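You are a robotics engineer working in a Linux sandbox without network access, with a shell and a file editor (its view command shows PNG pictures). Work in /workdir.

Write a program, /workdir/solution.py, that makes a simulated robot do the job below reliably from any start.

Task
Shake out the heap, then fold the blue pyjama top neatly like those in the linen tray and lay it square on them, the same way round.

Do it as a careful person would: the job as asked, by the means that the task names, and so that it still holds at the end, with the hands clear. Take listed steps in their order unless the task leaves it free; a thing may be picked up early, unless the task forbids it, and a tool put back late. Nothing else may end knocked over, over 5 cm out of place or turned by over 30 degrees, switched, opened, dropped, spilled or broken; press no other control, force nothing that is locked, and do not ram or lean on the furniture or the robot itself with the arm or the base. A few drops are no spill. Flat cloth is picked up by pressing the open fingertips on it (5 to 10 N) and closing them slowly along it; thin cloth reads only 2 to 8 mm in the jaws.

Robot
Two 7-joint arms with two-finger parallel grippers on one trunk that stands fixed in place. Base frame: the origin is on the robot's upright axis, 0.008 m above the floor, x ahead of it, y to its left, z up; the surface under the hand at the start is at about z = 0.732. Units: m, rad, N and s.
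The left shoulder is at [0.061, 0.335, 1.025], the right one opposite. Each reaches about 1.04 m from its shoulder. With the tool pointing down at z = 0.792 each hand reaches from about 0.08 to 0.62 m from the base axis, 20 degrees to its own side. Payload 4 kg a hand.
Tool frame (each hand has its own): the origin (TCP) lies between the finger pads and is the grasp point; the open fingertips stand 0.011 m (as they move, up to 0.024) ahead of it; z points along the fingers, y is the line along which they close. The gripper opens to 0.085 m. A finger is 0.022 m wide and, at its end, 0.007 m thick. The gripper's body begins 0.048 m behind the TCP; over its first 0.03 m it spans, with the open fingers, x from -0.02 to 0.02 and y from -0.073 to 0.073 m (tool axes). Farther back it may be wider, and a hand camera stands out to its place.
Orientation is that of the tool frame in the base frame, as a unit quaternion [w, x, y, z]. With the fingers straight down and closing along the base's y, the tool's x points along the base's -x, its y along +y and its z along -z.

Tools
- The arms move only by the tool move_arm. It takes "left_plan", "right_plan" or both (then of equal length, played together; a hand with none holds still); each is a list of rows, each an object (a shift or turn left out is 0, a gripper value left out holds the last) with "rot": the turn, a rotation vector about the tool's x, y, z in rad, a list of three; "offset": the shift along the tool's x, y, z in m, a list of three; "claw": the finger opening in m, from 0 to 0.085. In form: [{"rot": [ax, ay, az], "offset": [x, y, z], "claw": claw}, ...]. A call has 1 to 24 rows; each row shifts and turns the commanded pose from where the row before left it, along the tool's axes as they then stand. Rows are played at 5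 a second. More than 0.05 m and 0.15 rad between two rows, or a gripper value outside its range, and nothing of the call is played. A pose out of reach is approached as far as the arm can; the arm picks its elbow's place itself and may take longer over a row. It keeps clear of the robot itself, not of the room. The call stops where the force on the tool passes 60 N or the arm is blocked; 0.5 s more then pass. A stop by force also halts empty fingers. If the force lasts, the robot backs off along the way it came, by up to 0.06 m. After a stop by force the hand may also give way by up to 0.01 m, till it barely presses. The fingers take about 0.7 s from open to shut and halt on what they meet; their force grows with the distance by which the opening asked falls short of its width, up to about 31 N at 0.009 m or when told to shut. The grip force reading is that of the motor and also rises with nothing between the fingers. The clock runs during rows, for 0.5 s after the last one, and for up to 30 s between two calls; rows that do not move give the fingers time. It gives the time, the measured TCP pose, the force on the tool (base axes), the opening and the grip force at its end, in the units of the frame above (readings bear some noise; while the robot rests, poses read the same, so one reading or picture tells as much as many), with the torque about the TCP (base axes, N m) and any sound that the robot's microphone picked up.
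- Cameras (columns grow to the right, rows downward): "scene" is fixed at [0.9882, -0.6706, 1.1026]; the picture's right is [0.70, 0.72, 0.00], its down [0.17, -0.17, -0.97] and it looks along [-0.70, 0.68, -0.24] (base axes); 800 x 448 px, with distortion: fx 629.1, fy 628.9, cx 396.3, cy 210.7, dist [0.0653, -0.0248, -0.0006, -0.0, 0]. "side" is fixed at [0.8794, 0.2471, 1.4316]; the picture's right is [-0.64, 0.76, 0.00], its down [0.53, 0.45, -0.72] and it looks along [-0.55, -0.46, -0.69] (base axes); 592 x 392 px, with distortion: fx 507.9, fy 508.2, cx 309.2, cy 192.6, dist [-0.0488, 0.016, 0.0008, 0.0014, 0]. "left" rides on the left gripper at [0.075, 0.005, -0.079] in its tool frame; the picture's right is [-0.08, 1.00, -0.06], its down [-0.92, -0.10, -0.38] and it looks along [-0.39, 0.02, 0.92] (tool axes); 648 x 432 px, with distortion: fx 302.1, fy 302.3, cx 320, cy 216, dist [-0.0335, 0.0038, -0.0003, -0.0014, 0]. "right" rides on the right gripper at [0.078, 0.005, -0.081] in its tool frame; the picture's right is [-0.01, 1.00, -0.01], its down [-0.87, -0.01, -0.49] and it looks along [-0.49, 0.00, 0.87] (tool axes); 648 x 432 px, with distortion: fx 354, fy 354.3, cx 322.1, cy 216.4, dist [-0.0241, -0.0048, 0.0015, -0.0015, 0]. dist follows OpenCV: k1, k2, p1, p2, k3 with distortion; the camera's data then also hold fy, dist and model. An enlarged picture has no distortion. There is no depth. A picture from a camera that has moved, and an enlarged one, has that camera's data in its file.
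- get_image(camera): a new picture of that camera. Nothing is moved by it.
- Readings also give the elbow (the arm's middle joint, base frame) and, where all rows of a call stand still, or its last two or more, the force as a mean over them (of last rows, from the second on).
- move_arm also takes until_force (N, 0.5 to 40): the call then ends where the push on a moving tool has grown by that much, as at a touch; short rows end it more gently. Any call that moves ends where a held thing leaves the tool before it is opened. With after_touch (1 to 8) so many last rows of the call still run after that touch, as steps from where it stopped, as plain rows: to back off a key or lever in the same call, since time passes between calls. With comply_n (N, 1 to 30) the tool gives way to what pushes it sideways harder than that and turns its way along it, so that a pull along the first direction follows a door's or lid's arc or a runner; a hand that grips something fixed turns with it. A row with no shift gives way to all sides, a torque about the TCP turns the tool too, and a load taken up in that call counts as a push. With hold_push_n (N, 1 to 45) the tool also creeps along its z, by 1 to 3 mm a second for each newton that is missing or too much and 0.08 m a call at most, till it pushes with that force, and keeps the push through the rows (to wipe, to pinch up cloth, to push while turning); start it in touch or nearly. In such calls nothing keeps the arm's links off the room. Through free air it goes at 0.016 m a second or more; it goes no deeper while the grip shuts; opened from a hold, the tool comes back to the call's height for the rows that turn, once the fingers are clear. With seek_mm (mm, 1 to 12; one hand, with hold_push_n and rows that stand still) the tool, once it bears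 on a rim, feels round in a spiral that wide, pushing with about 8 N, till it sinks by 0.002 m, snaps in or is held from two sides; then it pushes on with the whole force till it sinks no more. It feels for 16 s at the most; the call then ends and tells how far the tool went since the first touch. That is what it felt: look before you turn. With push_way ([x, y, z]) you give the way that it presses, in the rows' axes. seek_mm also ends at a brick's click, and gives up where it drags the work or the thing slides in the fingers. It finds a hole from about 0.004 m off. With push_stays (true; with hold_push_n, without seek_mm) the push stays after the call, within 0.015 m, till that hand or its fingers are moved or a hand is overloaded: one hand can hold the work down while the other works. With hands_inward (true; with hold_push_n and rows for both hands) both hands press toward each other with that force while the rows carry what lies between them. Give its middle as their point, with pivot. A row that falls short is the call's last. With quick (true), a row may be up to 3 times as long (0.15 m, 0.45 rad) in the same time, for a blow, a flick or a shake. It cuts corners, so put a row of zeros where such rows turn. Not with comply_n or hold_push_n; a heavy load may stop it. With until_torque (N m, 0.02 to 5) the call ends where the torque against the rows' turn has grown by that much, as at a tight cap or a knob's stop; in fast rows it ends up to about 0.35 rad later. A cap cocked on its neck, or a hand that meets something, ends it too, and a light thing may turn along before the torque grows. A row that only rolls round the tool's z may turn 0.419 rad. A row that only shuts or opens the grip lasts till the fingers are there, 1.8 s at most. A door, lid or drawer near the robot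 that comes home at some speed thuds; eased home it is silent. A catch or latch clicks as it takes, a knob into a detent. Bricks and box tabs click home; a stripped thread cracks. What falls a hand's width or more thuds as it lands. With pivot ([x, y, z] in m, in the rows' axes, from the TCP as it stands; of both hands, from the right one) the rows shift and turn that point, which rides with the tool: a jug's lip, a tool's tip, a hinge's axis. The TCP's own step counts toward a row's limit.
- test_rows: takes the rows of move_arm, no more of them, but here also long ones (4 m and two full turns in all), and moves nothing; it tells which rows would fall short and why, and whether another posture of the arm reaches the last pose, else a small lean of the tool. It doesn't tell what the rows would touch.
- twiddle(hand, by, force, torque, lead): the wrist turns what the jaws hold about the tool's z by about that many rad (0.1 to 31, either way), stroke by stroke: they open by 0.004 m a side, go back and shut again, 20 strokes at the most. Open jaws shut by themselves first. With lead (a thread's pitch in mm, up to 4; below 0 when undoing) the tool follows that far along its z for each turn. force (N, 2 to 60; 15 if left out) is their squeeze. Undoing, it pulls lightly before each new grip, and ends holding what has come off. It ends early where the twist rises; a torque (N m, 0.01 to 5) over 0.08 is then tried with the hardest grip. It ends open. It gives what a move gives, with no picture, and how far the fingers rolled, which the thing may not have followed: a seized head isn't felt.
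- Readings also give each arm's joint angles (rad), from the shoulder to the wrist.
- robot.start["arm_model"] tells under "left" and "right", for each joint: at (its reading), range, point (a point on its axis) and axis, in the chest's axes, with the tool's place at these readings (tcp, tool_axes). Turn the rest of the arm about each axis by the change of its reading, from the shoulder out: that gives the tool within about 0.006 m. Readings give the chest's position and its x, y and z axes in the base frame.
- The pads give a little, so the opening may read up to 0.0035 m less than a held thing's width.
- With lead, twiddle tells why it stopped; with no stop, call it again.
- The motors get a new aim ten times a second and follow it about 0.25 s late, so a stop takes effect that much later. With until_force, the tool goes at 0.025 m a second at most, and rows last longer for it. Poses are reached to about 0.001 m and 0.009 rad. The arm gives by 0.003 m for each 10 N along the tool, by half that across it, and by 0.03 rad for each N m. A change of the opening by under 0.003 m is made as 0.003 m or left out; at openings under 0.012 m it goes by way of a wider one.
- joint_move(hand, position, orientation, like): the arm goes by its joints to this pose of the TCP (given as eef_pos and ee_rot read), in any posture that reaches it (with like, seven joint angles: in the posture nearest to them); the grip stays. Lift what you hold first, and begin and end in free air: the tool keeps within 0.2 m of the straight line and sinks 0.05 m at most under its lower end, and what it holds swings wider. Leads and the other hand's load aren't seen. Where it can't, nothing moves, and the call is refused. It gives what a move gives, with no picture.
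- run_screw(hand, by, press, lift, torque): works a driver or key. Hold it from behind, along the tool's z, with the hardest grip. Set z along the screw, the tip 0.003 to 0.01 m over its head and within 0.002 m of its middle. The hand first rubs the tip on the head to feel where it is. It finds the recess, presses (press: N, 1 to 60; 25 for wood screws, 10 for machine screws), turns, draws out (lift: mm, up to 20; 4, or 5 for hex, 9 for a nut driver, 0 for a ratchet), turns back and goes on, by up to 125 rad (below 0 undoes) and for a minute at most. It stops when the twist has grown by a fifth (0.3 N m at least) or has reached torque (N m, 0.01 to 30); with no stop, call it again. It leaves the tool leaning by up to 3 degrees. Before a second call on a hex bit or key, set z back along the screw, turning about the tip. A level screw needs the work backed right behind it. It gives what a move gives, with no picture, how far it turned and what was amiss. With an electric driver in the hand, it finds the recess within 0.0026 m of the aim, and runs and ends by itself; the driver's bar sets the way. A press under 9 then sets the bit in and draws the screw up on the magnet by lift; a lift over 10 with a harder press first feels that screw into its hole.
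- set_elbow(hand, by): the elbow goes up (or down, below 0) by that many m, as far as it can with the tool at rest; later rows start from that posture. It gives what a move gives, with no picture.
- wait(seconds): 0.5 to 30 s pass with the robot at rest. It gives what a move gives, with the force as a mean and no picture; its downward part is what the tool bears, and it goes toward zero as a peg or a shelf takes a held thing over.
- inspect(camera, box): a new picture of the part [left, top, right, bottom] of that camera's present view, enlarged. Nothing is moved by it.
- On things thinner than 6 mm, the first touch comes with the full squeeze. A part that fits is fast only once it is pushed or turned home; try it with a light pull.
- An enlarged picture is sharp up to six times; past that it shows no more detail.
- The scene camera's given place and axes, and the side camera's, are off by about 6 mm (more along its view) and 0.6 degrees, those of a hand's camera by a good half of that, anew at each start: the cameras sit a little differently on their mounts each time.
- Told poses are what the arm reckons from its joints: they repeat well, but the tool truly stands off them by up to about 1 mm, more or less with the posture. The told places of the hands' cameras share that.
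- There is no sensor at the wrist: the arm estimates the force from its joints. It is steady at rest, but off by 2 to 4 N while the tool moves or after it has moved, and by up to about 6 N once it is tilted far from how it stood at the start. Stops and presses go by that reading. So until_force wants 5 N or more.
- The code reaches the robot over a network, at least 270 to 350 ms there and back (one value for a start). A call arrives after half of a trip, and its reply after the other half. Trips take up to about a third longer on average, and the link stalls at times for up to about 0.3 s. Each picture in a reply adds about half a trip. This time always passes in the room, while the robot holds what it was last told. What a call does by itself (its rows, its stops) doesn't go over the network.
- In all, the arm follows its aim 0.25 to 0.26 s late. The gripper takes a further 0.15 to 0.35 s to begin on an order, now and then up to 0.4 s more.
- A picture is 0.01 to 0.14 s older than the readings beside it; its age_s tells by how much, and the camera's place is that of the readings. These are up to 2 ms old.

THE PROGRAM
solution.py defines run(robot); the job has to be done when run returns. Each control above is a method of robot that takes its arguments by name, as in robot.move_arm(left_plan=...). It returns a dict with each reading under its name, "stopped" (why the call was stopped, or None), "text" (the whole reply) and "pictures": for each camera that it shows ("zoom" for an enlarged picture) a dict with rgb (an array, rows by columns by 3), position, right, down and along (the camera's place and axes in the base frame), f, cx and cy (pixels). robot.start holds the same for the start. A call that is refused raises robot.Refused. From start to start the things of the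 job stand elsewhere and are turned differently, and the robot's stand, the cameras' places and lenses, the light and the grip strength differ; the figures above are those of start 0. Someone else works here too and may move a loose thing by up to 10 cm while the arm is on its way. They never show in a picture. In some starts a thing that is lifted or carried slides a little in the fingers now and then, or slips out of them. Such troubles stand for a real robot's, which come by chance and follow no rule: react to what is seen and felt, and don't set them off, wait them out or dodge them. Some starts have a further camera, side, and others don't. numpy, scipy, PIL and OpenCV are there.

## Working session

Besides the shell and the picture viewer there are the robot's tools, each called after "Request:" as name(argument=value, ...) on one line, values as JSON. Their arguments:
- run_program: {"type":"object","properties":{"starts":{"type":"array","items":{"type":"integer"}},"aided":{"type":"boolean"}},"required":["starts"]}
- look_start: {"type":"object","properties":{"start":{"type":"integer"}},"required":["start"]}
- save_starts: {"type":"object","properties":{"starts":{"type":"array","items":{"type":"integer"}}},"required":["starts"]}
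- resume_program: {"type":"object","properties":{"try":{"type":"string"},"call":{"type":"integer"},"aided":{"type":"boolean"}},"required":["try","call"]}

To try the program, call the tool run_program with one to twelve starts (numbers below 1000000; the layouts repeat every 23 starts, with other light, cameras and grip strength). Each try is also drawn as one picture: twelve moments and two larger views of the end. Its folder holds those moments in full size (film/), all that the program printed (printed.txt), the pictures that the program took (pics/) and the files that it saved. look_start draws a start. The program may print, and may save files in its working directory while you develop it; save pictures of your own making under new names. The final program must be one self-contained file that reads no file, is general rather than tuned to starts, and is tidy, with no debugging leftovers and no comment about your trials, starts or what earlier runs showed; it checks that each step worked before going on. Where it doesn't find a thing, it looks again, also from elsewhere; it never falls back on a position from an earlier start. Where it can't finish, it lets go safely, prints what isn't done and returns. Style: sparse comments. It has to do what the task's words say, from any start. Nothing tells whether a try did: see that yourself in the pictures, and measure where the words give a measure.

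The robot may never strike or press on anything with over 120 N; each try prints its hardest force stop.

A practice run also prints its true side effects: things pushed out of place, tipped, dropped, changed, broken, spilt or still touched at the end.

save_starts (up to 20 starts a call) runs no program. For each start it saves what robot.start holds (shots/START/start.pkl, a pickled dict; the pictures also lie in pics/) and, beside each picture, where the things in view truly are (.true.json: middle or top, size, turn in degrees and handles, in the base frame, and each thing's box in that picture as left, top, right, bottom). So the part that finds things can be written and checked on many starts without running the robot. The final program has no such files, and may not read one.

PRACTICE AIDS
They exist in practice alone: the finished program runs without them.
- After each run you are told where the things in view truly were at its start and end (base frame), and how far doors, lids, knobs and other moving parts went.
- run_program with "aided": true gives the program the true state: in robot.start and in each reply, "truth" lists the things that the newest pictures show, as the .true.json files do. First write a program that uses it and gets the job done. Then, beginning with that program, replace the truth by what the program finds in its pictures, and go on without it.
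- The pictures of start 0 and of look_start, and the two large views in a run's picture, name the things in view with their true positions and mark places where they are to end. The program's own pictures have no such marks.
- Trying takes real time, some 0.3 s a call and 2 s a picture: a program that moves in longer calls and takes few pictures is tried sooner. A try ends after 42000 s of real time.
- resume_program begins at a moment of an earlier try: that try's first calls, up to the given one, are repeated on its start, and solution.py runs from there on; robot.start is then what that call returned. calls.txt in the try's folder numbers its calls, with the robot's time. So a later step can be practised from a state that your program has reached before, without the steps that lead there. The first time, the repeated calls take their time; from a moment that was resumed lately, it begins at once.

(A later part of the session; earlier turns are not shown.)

Request:
run_program(starts=[207,209,211,213,215,217,219,221,223,225,227,229])

```text
start 207: the simulator could not run this start; take another

start 209: the program ran to its end; ended at 485 s after 180 calls; force stops 0; side effects: none; picture: runs/048_start209/film.png
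truly, at the start (base frame, m): blue pyjama top middle [0.649, -0.071, 0.767], its own corners (two of the hem, then the upper outer ends) [[0.652, -0.124, 0.738], [0.636, -0.078, 0.739], [0.651, 0.036, 0.74], [0.734, -0.121, 0.738]], the middle of its top edge [0.613, -0.029, 0.769], 20% lying open
truly, at the end (base frame, m): blue pyjama top middle [0.61, -0.456, 0.797], its own corners (two of the hem, then the upper outer ends) [[0.689, -0.453, 0.792], [0.662, -0.49, 0.797], [0.667, -0.434, 0.807], [0.645, -0.472, 0.791]], the middle of its top edge [0.719, -0.47, 0.787], 27% lying open

start 211: the program ran to its end; ended at 656 s after 232 calls; force stops 0; side effects: none; picture: runs/048_start211/film.png
truly, at the start (base frame, m): blue pyjama top middle [0.589, -0.024, 0.767], its own corners (two of the hem, then the upper outer ends) [[0.644, 0.014, 0.74], [0.575, -0.023, 0.74], [0.522, -0.119, 0.74], [0.468, -0.038, 0.745]], the middle of its top edge [0.604, -0.049, 0.784], 21% lying open; folded green pyjama top middle [0.608, -0.401, 0.775], turned -88.0 degrees; folded pink pyjama top middle [0.609, -0.408, 0.754], turned -90.0 degrees; linen tray middle [0.607, -0.406, 0.744], turned -89.0 degrees
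truly, at the end (base frame, m): blue pyjama top middle [0.596, -0.399, 0.798], its own corners (two of the hem, then the upper outer ends) [[0.656, -0.375, 0.787], [0.674, -0.44, 0.787], [0.635, -0.372, 0.812], [0.654, -0.406, 0.793]], the middle of its top edge [0.712, -0.388, 0.787], 27% lying open
Trying again: the top slipped from the fingers

start 213: the program ran to its end; ended at 463 s after 178 calls; force stops 0; side effects: none; picture: runs/048_start213/film.png
truly, at the start (base frame, m): blue pyjama top middle [0.644, -0.067, 0.757], its own corners (two of the hem, then the upper outer ends) [[0.588, -0.1, 0.732], [0.65, -0.102, 0.732], [0.727, -0.142, 0.741], [0.62, -0.011, 0.732]], the middle of its top edge [0.748, -0.123, 0.736], 19% lying open; folded green pyjama top middle [0.664, -0.447, 0.767], turned -93.0 degrees; folded pink pyjama top middle [0.662, -0.458, 0.746], turned -96.0 degrees; linen tray middle [0.663, -0.452, 0.736], turned -94.0 degrees
truly, at the end (base frame, m): blue pyjama top middle [0.653, -0.44, 0.789], its own corners (two of the hem, then the upper outer ends) [[0.736, -0.407, 0.782], [0.704, -0.461, 0.785], [0.721, -0.398, 0.791], [0.71, -0.45, 0.783]], the middle of its top edge [0.776, -0.447, 0.778], 29% lying open

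start 215: the simulator could not run this start; take another

start 217: the program ran to its end; ended at 442 s after 172 calls; force stops 0; side effects: none; picture: runs/048_start217/film.png
truly, at the start (base frame, m): blue pyjama top middle [0.609, -0.024, 0.777], its own corners (two of the hem, then the upper outer ends) [[0.57, -0.015, 0.748], [0.643, -0.002, 0.748], [0.679, -0.015, 0.751], [0.59, 0.066, 0.748]], the middle of its top edge [0.692, -0.022, 0.765], 20% lying open; wash tub middle [0.755, 0.329, 0.792], turned -98.0 degrees
truly, at the end (base frame, m): blue pyjama top middle [0.685, -0.413, 0.805], its own corners (two of the hem, then the upper outer ends) [[0.761, -0.389, 0.801], [0.76, -0.435, 0.799], [0.744, -0.376, 0.815], [0.736, -0.415, 0.799]], the middle of its top edge [0.802, -0.396, 0.795], 29% lying open

start 219: the program ran to its end; ended at 587 s after 217 calls; force stops 0; side effects: none; picture: runs/048_start219/film.png
truly, at the start (base frame, m): blue pyjama top middle [0.678, -0.137, 0.78], its own corners (two of the hem, then the upper outer ends) [[0.615, -0.174, 0.751], [0.658, -0.172, 0.752], [0.745, -0.162, 0.75], [0.603, -0.094, 0.75]], the middle of its top edge [0.727, -0.114, 0.753], 18% lying open; folded green pyjama top middle [0.629, -0.476, 0.785], turned -117.0 degrees; folded pink pyjama top middle [0.622, -0.477, 0.764], turned -120.0 degrees; linen tray middle [0.625, -0.479, 0.755], turned -118.0 degrees
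truly, at the end (base frame, m): blue pyjama top middle [0.615, -0.466, 0.81], its own corners (two of the hem, then the upper outer ends) [[0.691, -0.487, 0.801], [0.663, -0.519, 0.803], [0.66, -0.505, 0.806], [0.666, -0.487, 0.808]], the middle of its top edge [0.718, -0.523, 0.797], 27% lying open

start 221: the simulator could not run this start; take another

start 223: the simulator could not run this start; take another

start 225: the program ran to its end; ended at 469 s after 177 calls; force stops 0; side effects: none; picture: runs/048_start225/film.png
truly, at the start (base frame, m): blue pyjama top middle [0.657, -0.081, 0.776], its own corners (two of the hem, then the upper outer ends) [[0.627, -0.108, 0.747], [0.666, -0.096, 0.786], [0.693, -0.189, 0.747], [0.599, -0.009, 0.747]], the middle of its top edge [0.733, -0.116, 0.751], 19% lying open; folded green pyjama top middle [0.632, -0.445, 0.782], turned -112.0 degrees; folded pink pyjama top middle [0.627, -0.45, 0.761], turned -115.0 degrees; linen tray middle [0.629, -0.449, 0.751], turned -114.0 degrees
truly, at the end (base frame, m): blue pyjama top middle [0.619, -0.438, 0.805], its own corners (two of the hem, then the upper outer ends) [[0.704, -0.432, 0.798], [0.666, -0.498, 0.797], [0.663, -0.486, 0.802], [0.661, -0.477, 0.797]], the middle of its top edge [0.729, -0.486, 0.794], 29% lying open

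start 227: the program ran to its end; ended at 599 s after 221 calls; force stops 0; side effects: none; picture: runs/048_start227/film.png
truly, at the start (base frame, m): blue pyjama top middle [0.603, 0.006, 0.775], its own corners (two of the hem, then the upper outer ends) [[0.55, -0.045, 0.74], [0.571, 0.005, 0.762], [0.656, -0.004, 0.74], [0.566, 0.065, 0.74]], the middle of its top edge [0.61, 0.033, 0.74], 17% lying open; folded green pyjama top middle [0.616, -0.398, 0.775], turned -80.0 degrees; folded pink pyjama top middle [0.619, -0.404, 0.754], turned -83.0 degrees; wash tub middle [0.755, 0.36, 0.784], turned -77.0 degrees; linen tray middle [0.616, -0.403, 0.744], turned -81.0 degrees
truly, at the end (base frame, m): blue pyjama top middle [0.61, -0.4, 0.797], its own corners (two of the hem, then the upper outer ends) [[0.69, -0.36, 0.791], [0.69, -0.429, 0.792], [0.657, -0.356, 0.8], [0.644, -0.412, 0.794]], the middle of its top edge [0.725, -0.372, 0.787], 27% lying open

start 229: the simulator could not run this start; take another
```

```bash
cd /workdir/dev; python3 end.py ../runs/048_start*; tail -n 5 ../runs/048_start*/printed.txt; for s in 207 215 221 223 229; do echo $s $((s%23)); done; ls ../runs | sed 's/.*start//' | sort -un | awk '{print $1%23}' | sort -n | uniq -c | tr '\n' ' '
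```

```text
207 not on the pile
209   size [0. 6.] turn 0 fill 0.89 edges [2. 4. 4. 6.] out [10.  8.  3.] collar 5 tray moved 4 mm -0 deg [305. 265.]
211   size [ -2. -15.] turn 1 fill 0.95 edges [ 0.  3. -7. -5.] out [3. 2. 3.] collar 3 tray moved 5 mm 1 deg [303. 264.]
213   size [7. 6.] turn 2 fill 0.91 edges [ 9.  5. 10. -0.] out [11.  4.  3.] collar -2 tray moved 9 mm -2 deg [303. 263.]
215 not on the pile
217   size [5. 3.] turn 2 fill 0.93 edges [ 6.  5. -1.  6.] out [3. 4. 2.] collar 13 tray moved 6 mm -2 deg [305. 265.]
219   size [ -1. -12.] turn -2 fill 0.93 edges [  0.   4. -11.   3.] out [7. 3. 3.] collar 1 tray moved 9 mm -1 deg [303. 263.]
221 not on the pile
223 not on the pile
225   size [5. 4.] turn 0 fill 0.92 edges [ 2.  9.  8. -1.] out [9. 3. 3.] collar -10 tray moved 10 mm -1 deg [299. 261.]
227   size [ 7. -6.] turn 0 fill 0.93 edges [ 9.  6. -4. -0.] out [3. 2. 6.] collar 6 tray moved 1 mm -1 deg [303. 263.]
229 not on the pile
==> ../runs/048_start207/printed.txt <==
Trying again: a side was not folded straight
Trying again: the top does not lie neatly on the pile

==> ../runs/048_start209/printed.txt <==

==> ../runs/048_start211/printed.txt <==
Trying again: the top slipped from the fingers

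==> ../runs/048_start213/printed.txt <==

==> ../runs/048_start215/printed.txt <==
Trying again: the top does not lie neatly on the pile

==> ../runs/048_start217/printed.txt <==

==> ../runs/048_start219/printed.txt <==

==> ../runs/048_start221/printed.txt <==
Trying again: the fingers caught no cloth
Trying again: the top does not lie neatly on the pile

==> ../runs/048_start223/printed.txt <==
Trying again: the top slipped from the fingers
Trying again: the top does not lie neatly on the pile

==> ../runs/048_start225/printed.txt <==

==> ../runs/048_start227/printed.txt <==

==> ../runs/048_start229/printed.txt <==
A move was stopped: stopped in row 11 (left hand): the held thing left the tool; the commanded pose is now the measured one
Trying again: the top slipped from the fingers
Trying again: the top could not be spread out flat
A move was stopped: stopped in row 4 (left hand): the held thing left the tool; the commanded pose is now the measured one
Trying again: the top slipped from the fingers
207 0
215 8
221 14
223 16
229 22
      3 0       3 1       4 2       3 3       7 4       6 5       4 6       6 7       5 8       4 9       5 10       4 11       4 12       4 13       4 14       6 15       5 16       4 17       6 18       5 19       4 20       1 21       2 22 
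```

```bash
cd /workdir/runs; for s in 207 215 221 223 229 211 227 219; do echo == $s; ls -la --time-style=full-iso 048_start$s | head -20; ls --time-style=full-iso -lt 048_start$s/pics | sed -n '2,3p'; ls 048_start$s/pics/*.png | wc -l; tail -n 2 048_start$s/calls.txt | cut -c1-200; done; df -h /workdir /tmp; free -g; nproc
```

```text
== 207
total 112
drwxr-xr-x   4 agent agent  4096 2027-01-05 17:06:32.129648402 +0000 .
drwxr-xr-x 219 agent agent 12288 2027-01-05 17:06:52.357649255 +0000 ..
drwxr-xr-x   2 agent agent 20480 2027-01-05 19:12:06.655280221 +0000 .link
drwxr-xr-x   2 agent agent  4096 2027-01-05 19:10:01.878065833 +0000 pics
-rw-r--r--   1 agent agent    99 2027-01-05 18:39:34.385883852 +0000 printed.txt
-rw-r--r--   1 agent agent 64390 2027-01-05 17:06:31.672400615 +0000 solution.py
-rw-r--r-- 1 agent agent    278 1970-01-01 00:00:00.000000000 +0000 000_left.json
-rw-r--r-- 1 agent agent 413573 1970-01-01 00:00:00.000000000 +0000 000_left.png
67
== 215
total 112
drwxr-xr-x   4 agent agent  4096 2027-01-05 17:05:49.325646596 +0000 .
drwxr-xr-x 219 agent agent 12288 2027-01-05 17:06:52.357649255 +0000 ..
drwxr-xr-x   2 agent agent 20480 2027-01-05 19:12:05.620922631 +0000 .link
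drwxr-xr-x   2 agent agent  4096 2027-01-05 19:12:00.895646431 +0000 pics
-rw-r--r--   1 agent agent    54 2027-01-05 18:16:12.921824740 +0000 printed.txt
-rw-r--r--   1 agent agent 64390 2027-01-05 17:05:48.979219789 +0000 solution.py
-rw-r--r-- 1 agent agent    275 1970-01-01 00:00:00.000000000 +0000 000_left.json
-rw-r--r-- 1 agent agent 304728 1970-01-01 00:00:00.000000000 +0000 000_left.png
69
== 221
total 112
drwxr-xr-x   4 agent agent  4096 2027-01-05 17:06:37.345648622 +0000 .
drwxr-xr-x 219 agent agent 12288 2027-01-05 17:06:52.357649255 +0000 ..
drwxr-xr-x   2 agent agent 20480 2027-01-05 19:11:46.016632559 +0000 .link
drwxr-xr-x   2 agent agent  4096 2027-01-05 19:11:38.542166953 +0000 pics
-rw-r--r--   1 agent agent    96 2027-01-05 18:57:16.235221860 +0000 printed.txt
-rw-r--r--   1 agent agent 64390 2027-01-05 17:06:37.022166322 +0000 solution.py
-rw-r--r-- 1 agent agent    279 1970-01-01 00:00:00.000000000 +0000 000_left.json
-rw-r--r-- 1 agent agent 329053 1970-01-01 00:00:00.000000000 +0000 000_left.png
65
== 223
total 112
drwxr-xr-x   4 agent agent  4096 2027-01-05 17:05:49.173646590 +0000 .
drwxr-xr-x 219 agent agent 12288 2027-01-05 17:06:52.357649255 +0000 ..
drwxr-xr-x   2 agent agent 20480 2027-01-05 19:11:33.589545441 +0000 .link
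drwxr-xr-x   2 agent agent  4096 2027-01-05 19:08:55.252237519 +0000 pics
-rw-r--r--   1 agent agent   101 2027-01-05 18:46:39.500299951 +0000 printed.txt
-rw-r--r--   1 agent agent 64390 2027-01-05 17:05:48.772409521 +0000 solution.py
-rw-r--r-- 1 agent agent    275 1970-01-01 00:00:00.000000000 +0000 000_left.json
-rw-r--r-- 1 agent agent 309946 1970-01-01 00:00:00.000000000 +0000 000_left.png
63
== 229
total 100
drwxr-xr-x   4 agent agent  4096 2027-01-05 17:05:49.509646604 +0000 .
drwxr-xr-x 219 agent agent 12288 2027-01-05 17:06:52.357649255 +0000 ..
drwxr-xr-x   2 agent agent 12288 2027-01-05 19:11:31.260888145 +0000 .link
drwxr-xr-x   2 agent agent  4096 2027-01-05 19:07:15.941360126 +0000 pics
-rw-r--r--   1 agent agent   434 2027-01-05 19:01:10.717282368 +0000 printed.txt
-rw-r--r--   1 agent agent 64390 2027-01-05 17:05:49.171203216 +0000 solution.py
-rw-r--r-- 1 agent agent    276 1970-01-01 00:00:00.000000000 +0000 000_left.json
-rw-r--r-- 1 agent agent 396725 1970-01-01 00:00:00.000000000 +0000 000_left.png
55
== 211
total 1284
drwxr-xr-x   4 agent agent    4096 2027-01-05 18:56:35.171220128 +0000 .
drwxr-xr-x 219 agent agent   12288 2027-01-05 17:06:52.357649255 +0000 ..
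-rw-r--r--   1 agent agent    4801 1970-01-01 00:00:00.000000000 +0000 calls.txt
drwxr-xr-x   2 agent agent    4096 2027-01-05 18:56:35.143220127 +0000 film
-rw-r--r--   1 agent agent 1211652 1970-01-01 00:00:00.000000000 +0000 film.png
drwxr-xr-x   2 agent agent    4096 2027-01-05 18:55:40.448592871 +0000 pics
-rw-r--r--   1 agent agent      47 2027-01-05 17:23:01.197690119 +0000 printed.txt
-rw-r--r--   1 agent agent   64390 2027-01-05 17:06:34.275660317 +0000 solution.py
-rw-r--r-- 1 agent agent    276 1970-01-01 00:00:00.000000000 +0000 000_left.json
-rw-r--r-- 1 agent agent 356236 1970-01-01 00:00:00.000000000 +0000 000_left.png
59
231 653.8 s get_image
232 655.4 s move_arm
== 227
total 1292
drwxr-xr-x   4 agent agent    4096 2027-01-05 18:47:22.564769945 +0000 .
drwxr-xr-x 219 agent agent   12288 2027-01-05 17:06:52.357649255 +0000 ..
-rw-r--r--   1 agent agent    4574 1970-01-01 00:00:00.000000000 +0000 calls.txt
drwxr-xr-x   2 agent agent    4096 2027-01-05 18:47:22.532769943 +0000 film
-rw-r--r--   1 agent agent 1223078 1970-01-01 00:00:00.000000000 +0000 film.png
drwxr-xr-x   2 agent agent    4096 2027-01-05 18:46:27.348628175 +0000 pics
-rw-r--r--   1 agent agent       0 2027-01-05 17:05:45.555570640 +0000 printed.txt
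-rw-r--r--   1 agent agent   64390 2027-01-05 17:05:45.231169568 +0000 solution.py
-rw-r--r-- 1 agent agent    275 1970-01-01 00:00:00.000000000 +0000 000_left.json
-rw-r--r-- 1 agent agent 305404 1970-01-01 00:00:00.000000000 +0000 000_left.png
56
220 597.5 s get_image
221 598.9 s move_arm
== 219
total 1172
drwxr-xr-x   4 agent agent    4096 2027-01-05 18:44:38.695647096 +0000 .
drwxr-xr-x 219 agent agent   12288 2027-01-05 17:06:52.357649255 +0000 ..
-rw-r--r--   1 agent agent    4485 1970-01-01 00:00:00.000000000 +0000 calls.txt
drwxr-xr-x   2 agent agent    4096 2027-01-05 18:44:38.627060746 +0000 film
-rw-r--r--   1 agent agent 1099374 1970-01-01 00:00:00.000000000 +0000 film.png
drwxr-xr-x   2 agent agent    4096 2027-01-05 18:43:54.103785155 +0000 pics
-rw-r--r--   1 agent agent       0 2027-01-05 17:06:34.969648521 +0000 printed.txt
-rw-r--r--   1 agent agent   64390 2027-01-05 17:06:34.663164964 +0000 solution.py
-rw-r--r-- 1 agent agent    277 1970-01-01 00:00:00.000000000 +0000 000_left.json
-rw-r--r-- 1 agent agent 288128 1970-01-01 00:00:00.000000000 +0000 000_left.png
56
216 585.0 s get_image
217 587.3 s move_arm
Filesystem      Size  Used Avail Use% Mounted on
/dev/vda        252G  9.4G   72G  12% /
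/dev/vda        252G  9.4G   72G  12% /
               total        used        free      shared  buff/cache   available
Mem:               3           0           3           0           0           3
Swap:              0           0           0
2tail: cannot open '048_start207/calls.txt' for reading: No such file or directory
tail: cannot open '048_start215/calls.txt' for reading: No such file or directory
tail: cannot open '048_start221/calls.txt' for reading: No such file or directory
tail: cannot open '048_start223/calls.txt' for reading: No such file or directory
tail: cannot open '048_start229/calls.txt' for reading: No such file or directory
```

```bash
cd /workdir; sed -n 420,860p solution.py
```

```text
    def misses(values):
        frame, scale = Frame(values, values[2]), values[3]
        outer, inner = (sample(depth, frame.into(ring) / scale + PATTERN_SPOT) for depth in PATTERN_DEPTHS)
        return np.r_[np.minimum(outer, 0) + np.maximum(inner, 0), np.minimum(sample(inside, frame.out(scale * BODY_RING)), 0),
                     2 * (frame.into(sight.mark) - [PRINT, 0]), 0.5 * (scale - 1)]

    fit = min((optimize.least_squares(misses, [*centre, head, 1], x_scale=[1, 1, 200, 4], max_nfev=15)
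               for head in range(0, 360, 45)), key=lambda fit: fit.cost)
    frame = Frame(fit.x, wrap(fit.x[2]))
    if np.sqrt(2 * fit.cost / len(ring)) > 0.016 or fit.x[3] < 0.88 or dist(frame.into(sight.mark), [PRINT, 0]) > 0.05:
        return None
    frame = mirror_axis(sight.mask, frame)
    return Frame(frame.out(frame.into(sight.mark) * [1, 0]), frame.head)


def rumple(sight, frame):
    """By how much an open top falls short of its full length, width and hem corners, or its print lies off its axis."""
    ahead, aside = frame.into(GRID[sight.mask]).T
    hem = max(ahead[np.abs(aside - station) < 0.01].min(initial=0) for station in (-0.12, 0, 0.12))
    corner = min((side * aside - ahead).max() for side in (1, -1))
    width = np.ptp(aside[np.abs(ahead + 0.12) < 0.004])
    flaws = [COLLAR[0] - HEM[0] - (ahead.max() - hem), 2 * HEM[1] - width - 0.01,
             PRINT - HEM[0] + HEM[1] - corner - 0.025, abs(frame.into(sight.mark)[1]) - 0.008]
    return max(flaws)


def corners(mask, reach=0.035):
    """Places just inside the corners of a silhouette, each with the share of cloth round it, sharpest first."""
    ring, points, found = outline(mask), GRID[mask], []
    window = disc(round(reach / CELL)).astype(np.float32)
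    share = sample(cv2.filter2D(mask.astype(np.float32), -1, window / window.sum()), ring)
    share = ndimage.gaussian_filter1d(share, 2, mode="wrap")
    for i in np.argsort(share):
        if share[i] <= min(share[i - 1], share[(i + 1) % len(ring)]) and (share[i] < 0.44 or len(found) < 3):
            inward = points[np.linalg.norm(points - ring[i], axis=1) < reach].mean(axis=0) - ring[i]
            place = ring[i] + 0.02 * unit(inward)
            if all(dist(place, other) > 0.04 for other, _ in found):
                found.append((place, share[i]))
    return found


def square_end(mask, places):
    """The frame, heading inward, between two of some corners that bound an end shaped like the hem; or None."""
    ring, best, least = outline(mask), None, 0.0125
    for left, right in itertools.permutations(places, 2):
        frame = Frame((left + right) / 2, heading(left - right) - 90)
        ahead, aside = frame.into(ring).T
        misfit = np.minimum(ahead, dist(left, right) / 2 - np.abs(aside))[ahead < 0.12].std()
        if 1.4 < dist(left, right) / HEM[1] < 2.05 and ahead.max() > 0.25 and misfit < least:
            best, least = frame, misfit
    return best


def hem_places(mask, frame):
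    """Where to pinch the left and right ends of the hem, for a frame that heads away from it."""
    points = GRID[depth_in(mask) > 0.011]
    return [points[np.argmax(frame.into(points) @ [-1, side])] for side in (1, -1)]


def collar_middle(mask, frame):
    """How far to the left of a frame's axis the notch between the two tips of the collar lies."""
    ahead, aside = frame.into(outline(mask)).T

    def peak(station, leeway):
        return ahead[np.abs(aside - station) < leeway].max(initial=0)

    def notch(centre):
        steps = [peak(centre + side * COLLAR[1], 0.009) - peak(centre + side * 0.6 * COLLAR[1], 0.003) for side in (1, -1)]
        return min(steps) + np.minimum(steps, 0.012).sum()

    return max(np.arange(-0.04, 0.041, 0.002), key=notch)


def meet(origins, rays):
    """The point nearest to several lines of sight."""
    across = [np.eye(3) - np.outer(unit(ray), unit(ray)) for ray in rays]
    return np.linalg.solve(sum(across), sum(a @ o for a, o in zip(across, origins)))


Pile = namedtuple("Pile", "frame size top")


class Room(Body):
    """The table with its walls, the pile and the tub."""

    def __init__(self, robot):
        super().__init__(robot)
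        self.z = TABLE_Z
        self.tints = {}
        self.mounts = {}
        for hand in HANDS:
            view = View(self.picture(hand))
            along = view.axes[2] @ self.rot(hand)
            self.mounts[hand] = ((view.origin - self.pos(hand)) @ self.rot(hand),
                                 np.degrees(np.arctan2(-along[0], along[2])))
        self.corner = self.depth = self.pile = self.tub = self.tub_home = self.tray_home = None

    def clearance(self, points):
        """How far points are from the side wall and, with less margin needed, from the parked tub."""
        gap = super().clearance(points) if self.corner is None else -self.corner.into(points)[..., 1]
        if self.tub:
            corner, size = self.tub
            aside = np.linalg.norm(np.maximum(np.abs(corner.into(points) - size / 2) - size / 2, 0), axis=-1)
            above = np.maximum(np.asarray(points)[..., 2] - self.z - TUB_HEIGHT, 0)
            gap = np.minimum(gap, np.hypot(aside, above) + 0.02)
        return gap

    def table_top(self, margin):
        """The table in the top-down grid, less a margin at its near edge."""
        ahead, aside = np.moveaxis(self.corner.into(GRID), -1, 0)
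        return (ahead > margin) & (ahead < self.depth - 0.015) & (aside < -0.012)

    def picture(self, camera):
        return self.robot.get_image(camera=camera)["pictures"][camera]

    def view(self, hand):
        picture = self.picture(hand)
        if hand not in self.tints:
            raw = View(picture)
            lit = raw.from_above((raw.shade > 0.43) & (raw.light < 252), self.z)
            ahead = lit & (np.abs(GRID - [0.8, 0]) < [0.33, 0.45]).all(axis=2)
            tints = raw.from_above(raw.tint, self.z)[ahead][::40]
            alike = spatial.distance.cdist(tints, tints) < 0.02
            self.tints[hand] = tints[alike[alike.sum(axis=1).argmax()]].mean(axis=0)
        return View(picture, self.tints[hand])

    def eye(self, hand, place, lean=0.0):
        """The pose that brings a hand's camera as near to a place as it gets, looking down and a little ahead."""
        offset, pitch = self.mounts[hand]
        rot = aim(0, pitch + lean)
        pos = np.asarray(place, float) - rot @ offset
        reach = pos - WRIST * rot[:, 2] - self.arms[hand].points[1]
        return To(pos - unit(reach) * max(np.linalg.norm(reach) - 0.71, 0), rot, OPEN)

    def rest(self, hand):
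        place = [0.55, min(self.corner.out([0.15, -0.17])[1], 0.3)] if hand == "left" else [0.5, -0.38]
        return To(at(place, self.z + 0.5), aim(0, 30), OPEN)

    def withdraw(self, poses):
        """From far across, the left arm comes back in two stages, so that its elbow does not swing out to the wall."""
        if self.pos("left")[1] < -0.05:
            super().withdraw({"left": To(at([0.56, 0.03], self.z + 0.4), aim(-20, 20), OPEN), "right": self.rest("right")})
        super().withdraw(poses)

    def view_from(self, hand, place, height, lean=0.0):
        self.withdraw({OTHER[hand]: self.rest(OTHER[hand]), hand: self.eye(hand, at(place, self.z + height), lean)})
        return self.view(hand)

    def survey(self):
        for hand, y in (("right", -0.25), ("left", 0.2)):
            self.unwind(hand, *self.eye(hand, [0.56, y, 1.45], 12)[:2])
        views = {hand: self.view(hand) for hand in HANDS}
        self.find_table(views)
        self.feel_table(views)
        self.find_table(views)
        return views

    def bare_table(self, views):
        top = np.any([view.from_above(view.table(), self.z) for view in views.values()], axis=0)
        return largest(morph(top, cv2.MORPH_OPEN, 4))

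    def find_table(self, views):
        """The frame at the table's near corner by the side wall, and the table's depth."""
        points = GRID[self.bare_table(views)][::7]
        head = min(np.arange(-20, 20, 0.25), key=lambda h: np.ptp(np.percentile(points @ way(h), [1, 99])))
        frame, size = box_round(points, head)
        self.corner, self.depth = Frame(frame.out(size * [-0.5, 0.5]), head), size[0]

    def feel(self, hand, place, guess):
        """The height at which shut fingertips touch a place, or None if it is not near the guess."""
        above = {hand: To(at(place, guess + 0.14), aim(-45, 0), 0.0), "step": 0.1}
        self.go(above, {hand: To(at(place, guess + TIP + 0.04))})
        touched = not self.go({hand: To(at(place, guess + TIP - 0.03)), "step": 0.003}, until_force=7)
        level = self.pos(hand)[2] - TIP
        self.go(above)
        return level if touched and abs(level - guess) < 0.028 else None

    def feel_table(self, views):
        for _ in range(3):
            room = depth_in(self.bare_table(views))
            spot = GRID.reshape(-1, 2)[np.argmax(np.minimum(room, 0.06) - 0.1 * np.linalg.norm(GRID - [0.52, 0.2], axis=2))]
            level = self.feel("left", spot, self.z)
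            self.withdraw({"left": self.eye("left", [0.56, 0.2, 1.4], 12)})
            views.update({hand: self.view(hand) for hand in HANDS})
            if level:
                self.z = level
                return
        raise Stuck("the table top was not felt")

    def pile_print(self, view):
        """Masks of the print on the pile and of the garment that bears it, or None."""
        def area(mask):
            return (view.from_above(mask, self.z + 0.04) & self.table_top(0)).sum() * CELL ** 2

        labels, count = ndimage.label(morph(view.yellow(), cv2.MORPH_OPEN, 1))
        sizes = np.bincount(labels.ravel())
        for label in sorted(range(1, count + 1), key=lambda n: -sizes[n])[:8]:
            mark = ndimage.binary_fill_holes(labels == label)
            ring = morph(mark, cv2.MORPH_DILATE, 7) & ~morph(mark, cv2.MORPH_DILATE, 3)
            tint = np.median(view.tint[ring], axis=0)
            contrast = tint.sum() - np.median(view.tint[mark], axis=0).sum()
            if contrast < 0.13 or view.blue()[ring].mean() > 0.3 or np.linalg.norm(tint) < 0.1 or not 0.002 < area(mark) < 0.012:
                continue
            along, across = view.tint @ unit(tint), view.tint @ unit([-tint[1], tint[0]])
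            cloth = (along > 0.55 * np.linalg.norm(tint)) & (np.abs(across) < 0.4 * along) & (view.shade > 0.37)
            cloth = largest(morph(ndimage.binary_fill_holes(cloth | morph(mark, cv2.MORPH_DILATE, 3)), cv2.MORPH_OPEN, 2))
            if 0.015 < area(cloth) < 0.06:
                return mark, cloth
        return None

    def find_pile(self, views):
        """Look at the pile from two places; its frame heads toward the collar."""
        guess = None if self.pile is None else self.pile.frame.origin
        for view in views:
            found = self.pile_print(view)
            if found:
                guess = view.on_plane(middle(found[1]), UP * (self.z + 0.04))[0, :2]
        search = [[0.55, -0.45], [0.75, -0.3], [0.55, -0.7], [0.55, -0.1]]
        for _ in range(5):
            if guess is None and search:
                view = self.view_from("right", search.pop(0), 0.58, 8)
                found = self.pile_print(view)
                guess = view.on_plane(middle(found[1]), UP * (self.z + 0.04))[0, :2] if found else None
            if guess is None:
                continue
            sights = []
            for aside in (-0.1, 0.1):
                view = self.view_from("right", guess + [-0.085, aside], 0.45)
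                sights.append((view, self.pile_print(view)))
            guess = None
            if not all(found for _, found in sights):
                continue
            mark = meet([v.origin for v, _ in sights], [v.rays(middle(found[0]))[0] for v, found in sights])
            tops = [view.from_above(found[1], mark[2] - 0.005) for view, found in sights]
            top = tops[0] & tops[1]
            if top.sum() < 0.8 * (tops[0] | tops[1]).sum():
                guess = sights[1][0].on_plane(middle(sights[1][1][1]), UP * (self.z + 0.04))[0, :2]
                continue
            points, inside = GRID[top], depth_in(top)
            centre, ring = points.mean(axis=0), outline(top)

            def lopsided(head):
                frame = Frame(centre, head)
                return np.abs(sample(inside, frame.out(frame.into(ring) * [1, -1]))).mean()

            head = min(heading(centre - mark[:2]) + np.arange(-30, 30, 0.5), key=lopsided)
            self.pile = Pile(*box_round(points, head), mark[2])
            return
        raise Stuck("the folded tops were not found")

    def tub_in(self, view):
        """The box round the largest pale thing on the table that is not the tray, or None."""
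        pale = (view.tint[..., 1] < -0.05) & (view.shade > 0.45) | view.glare
        mask = view.from_above(pale, self.z) & self.table_top(0.02)
        mask &= (np.abs(self.pile.frame.into(GRID)) > self.pile.size / 2 + 0.06).any(axis=2)
        mask = largest(morph(morph(mask, cv2.MORPH_CLOSE, 3), cv2.MORPH_OPEN, 10))
        if mask.sum() * CELL ** 2 < 0.03:
            return None
        ring = outline(mask)
        rim = view.on_plane(view.pixels(np.c_[ring, np.full(len(ring), self.z)]), UP * (self.z + TUB_HEIGHT))
        return tight_box(outline(filled(rim) & filled(ring)), self.corner.head, 45)

    def tub_view(self, place):
        """A view from above a place, by the right hand's camera if the table dazzles the left one."""
        view = self.view_from("left", place, 0.55, 8)
        if (view.from_above(view.glare, self.z) & self.table_top(0)).sum() * CELL ** 2 > 0.19:
            before = self.now()
            view = self.view_from("right", place - [0, 0.19], 0.55, 8)
            self.withdraw(before)
        return view

    def find_tub(self):
        """Frame at the near right corner of the tub's rim and the rim's size, or None."""
        for eye in ([0.2, -0.2], [0.38, -0.2], [0.3, -0.45]):
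            for _ in range(3):
                found = self.tub_in(self.tub_view(self.corner.out(eye)))
                if found is None:
                    break
                frame, size = found
                before, eye = eye, np.minimum(self.corner.into(frame.origin) + [-0.075, 0], [0.38, -0.15])
                if dist(eye, before) < 0.04:
                    return Frame(frame.out(-size / 2), frame.head), size
        return None

    def tub_grip(self, corner):
        return To(at(corner.out([0.062, 0.004]), self.z + TUB_HEIGHT - 0.011), aim(corner.head, 50))

    def slide_tub(self, tub, goal):
        """Take the tub by its side wall and slide it till its corner is seen at a goal."""
        for _ in range(6):
            if tub is None:
                break
            corner = tub[0]
            if dist(corner.origin, goal.origin) < 0.02 and abs(corner.head - goal.head) < 6:
                self.tub = tub
                return
            start, end = self.tub_grip(corner), self.tub_grip(goal)
            above = at(-0.02 * self.corner.axes[0], 0.08)
            self.go({"left": To(start.pos + 1.5 * above, start.rot, 0.045), "step": 0.07},
                    {"left": To(start.pos + 0.8 * above), "step": 0.015})
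            if self.go({"left": start, "step": 0.01}, until_force=8):
                self.go({"left": To(claw=0.012)}, {"left": To(claw=0.0)})
                if self.width("left") > HELD:
                    self.go({"left": To(end.pos + 0.002 * UP, end.rot), "step": 0.015}, until_force=20)
            self.go({"left": To(claw=0.04)}, {"left": To(self.pos("left") + above)})
            tub = self.find_tub()
        raise Stuck("the tub is not where it should be")

    def park_tub(self):
        """Slide the tub to the back of the table, to make room for spreading the top."""
        self.tub, tub = None, self.find_tub()
        if tub is None:
            return
        corner, size = tub
        ahead, aside = self.corner.into(corner.origin)
        goal = corner
        for back in np.arange(ahead, self.depth - size[0] - 0.04, 0.01)[::-1]:
            place = Frame(self.corner.out([back, min(aside, -size[1] - 0.045)]), self.corner.head)
            end = self.tub_grip(place)
            if self.strain({"left": self.tub_grip(corner)}, {"left": end}, {"left": To(end.pos + [0.017, 0, 0.08])}) < 0.7:
                goal = place
                break
        self.tub_home = self.tub_home or corner
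        self.slide_tub(tub, goal)

    def return_tub(self):
        if self.tub_home:
            self.tub, tub = None, self.find_tub()
            self.slide_tub(tub, self.tub_home)

    def find_tray(self):
        """Frame and size of the tray under the pile."""
        tray = self.pile.frame
        view = self.view_from("right", tray.origin - [0.06, 0], 0.55)
        table = view.table() & (view.light < 1.1 * np.percentile(view.light, 80))
        things = view.from_above(~table, self.z + 0.01) & self.table_top(0.008)
        top = morph(view.blue(), cv2.MORPH_OPEN, 3)
        bare = ~view.from_above(morph(top, cv2.MORPH_DILATE, 4), self.z + 0.01)
        for _ in range(3):
            mask = things & (np.abs(tray.into(GRID)) < self.pile.size / 2 + 0.075).all(axis=2)
            mask = largest(morph(ndimage.binary_fill_holes(mask), cv2.MORPH_OPEN, 8)) & bare
            tray, size = tight_box(GRID[morph(mask, cv2.MORPH_OPEN, 2)], self.pile.frame.head)
        return tray, size

    def push_tray(self, goal):
        """Push the tray sideways with two fingertips till it is seen at a goal; gives its frame."""
        for _ in range(5):
            tray, size = self.find_tray()
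            self.tray_home = self.tray_home or tray
            shift = goal - tray.origin
            if abs(tray.axes[1] @ shift) < 0.02:
                return tray
            shift = np.clip(tray.axes @ shift, *np.outer([-1, 1], [0.7, 1]) * abs(tray.axes[1] @ shift)) @ tray.axes
            normal = tray.axes[1] * np.sign(tray.axes[1] @ shift)
            touch = tray.origin - shift * size[1] / 2 / (normal @ shift) - 0.008 * normal
            lead = at(0.023 * unit(shift), 0)
            start = at(touch, self.z + 0.014) - lead
            self.go({"right": To(start + 0.13 * UP, aim(wrap(tray.head + 90, 180), 0), OPEN), "step": 0.14},
                    {"right": To(start + 0.05 * UP)})
            self.go({"right": To(start), "step": 0.01}, until_force=8)
            if dist(self.pos("right"), start) < 0.006:
                self.go({"right": To(start + lead + at(shift, 0)), "step": 0.015})
                self.pile = self.pile._replace(frame=Frame(tray.origin + shift, self.pile.frame.head))
            self.go(*({"right": To(self.pos("right") - lead + rise * UP)} for rise in (0.01, 0.13)))
        raise Stuck("the tray is not where it should be")

    def return_tray(self):
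        if self.tray_home:
            self.push_tray(self.tray_home.origin)
            self.tray_home = None


Hold = namedtuple("Hold", "tip rot")
Bar = namedtuple("Bar", "x y height head span roll splay", defaults=(0, 0))
SWINGS, TILTS = np.array(list(itertools.product(range(-180, 180, 15), range(0, 80, 5))), float).T


def pose_of(tip, rot):
    return To(tip - TIP * rot[:, 2], rot)


def yaw_of(rot):
    """How a hand would be turned about the vertical if it were set upright."""
    upright = turn(unit(np.cross(rot[:, 2], -UP)) * np.arccos(np.clip(-rot[2, 2], -1, 1))) @ rot
    return heading(upright[:, 0])


def aims(heads, tilts, yaws):
    """Many tool orientations: turned to a yaw, then tilted toward a heading."""
    return Rotation.from_euler("ZYZ", np.c_[heads, -tilts, yaws - heads], degrees=True).as_matrix() * [1, -1, -1]


class Hands(Room):
    """What the hands do with cloth."""

    def find_lane(self):
        """The free part of the table: a frame on the near edge, between the tray and the wall."""
        tray = self.pile.frame.out((self.pile.size / 2 + 0.045) * [[1, 1], [1, -1], [-1, 1], [-1, -1]])
        aside = max(self.corner.into(tray)[:, 1].max() + 0.29, self.corner.into([0.6, 0.06])[1])
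        self.lane = Frame(self.corner.out([0, min(aside, -0.35)]), self.corner.head)

    def silhouette(self, views, z):
        """Where the top and its print are, for all that the views can tell; None if it is not in them."""
        masks, marks, hidden = [], [], []
        for view in views:
            blue, warm = view.blue(), (view.tint.sum(axis=2) < -0.3) | view.yellow()
            fingers = morph((view.shade < 0.46) & ~blue & ~view.table(), cv2.MORPH_OPEN, 4)
            hidden.append(~view.from_above(~morph(fingers, cv2.MORPH_DILATE, 14) | blue, z))
            masks.append(view.from_above(blue, z))
            marks.append(view.from_above(warm, z))
        blue = np.any(masks, axis=0) & np.all(np.array(masks) | hidden, axis=0)
        blue = morph(blue & self.table_top(-0.05), cv2.MORPH_OPEN, 2)
        mark = largest(np.any(marks, axis=0) & ndimage.binary_fill_holes(largest(morph(blue, cv2.MORPH_CLOSE, 25))))
        mask = ndimage.binary_fill_holes(largest(blue | morph(mark, cv2.MORPH_DILATE, 2)))
        if mask.sum() * CELL ** 2 < 0.006:
            return None
        return Sight(mask, GRID[mark].mean(axis=0) if mark.sum() * CELL ** 2 > 0.002 else None)

    def look(self):
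        """The top as both hands' cameras see it from high above the lane."""
        for ahead, aside in ((0.08, 0), (0.08, -0.2), (0.2, 0)):
            self.withdraw({"left": self.eye("left", at(self.lane.out([ahead, aside + 0.13]), self.z + 0.68), 5),
                           "right": self.eye("right", at(self.lane.out([ahead, aside - 0.15]), self.z + 0.66), 5)})
            sight = self.silhouette([self.view(hand) for hand in HANDS], self.z + 0.006)
            if sight:
                return sight
        raise Stuck("the blue top was not found")

    def close_look(self, place, z):
        """The top, lying at a height, as the right hand's camera sees it from above a place."""
        return self.silhouette([self.view_from("right", place - [0.05, 0], 0.52)], z) or self.look()

    def hold(self, hand):
        return Hold(self.pos(hand) + TIP * self.rot(hand)[:, 2], self.rot(hand))

    def radial(self, hand, place):
        return heading(place[:2] - self.arms[hand].points[1, :2])

    def leans(self, hand, tip, rots, wishes):
        """The easiest of some orientations, with fingers near the wished ways: costs, orientations, arm points."""
        shoulder, fingers, camera = self.arms[hand].points[1], rots[..., 2], rots[..., 0]
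```

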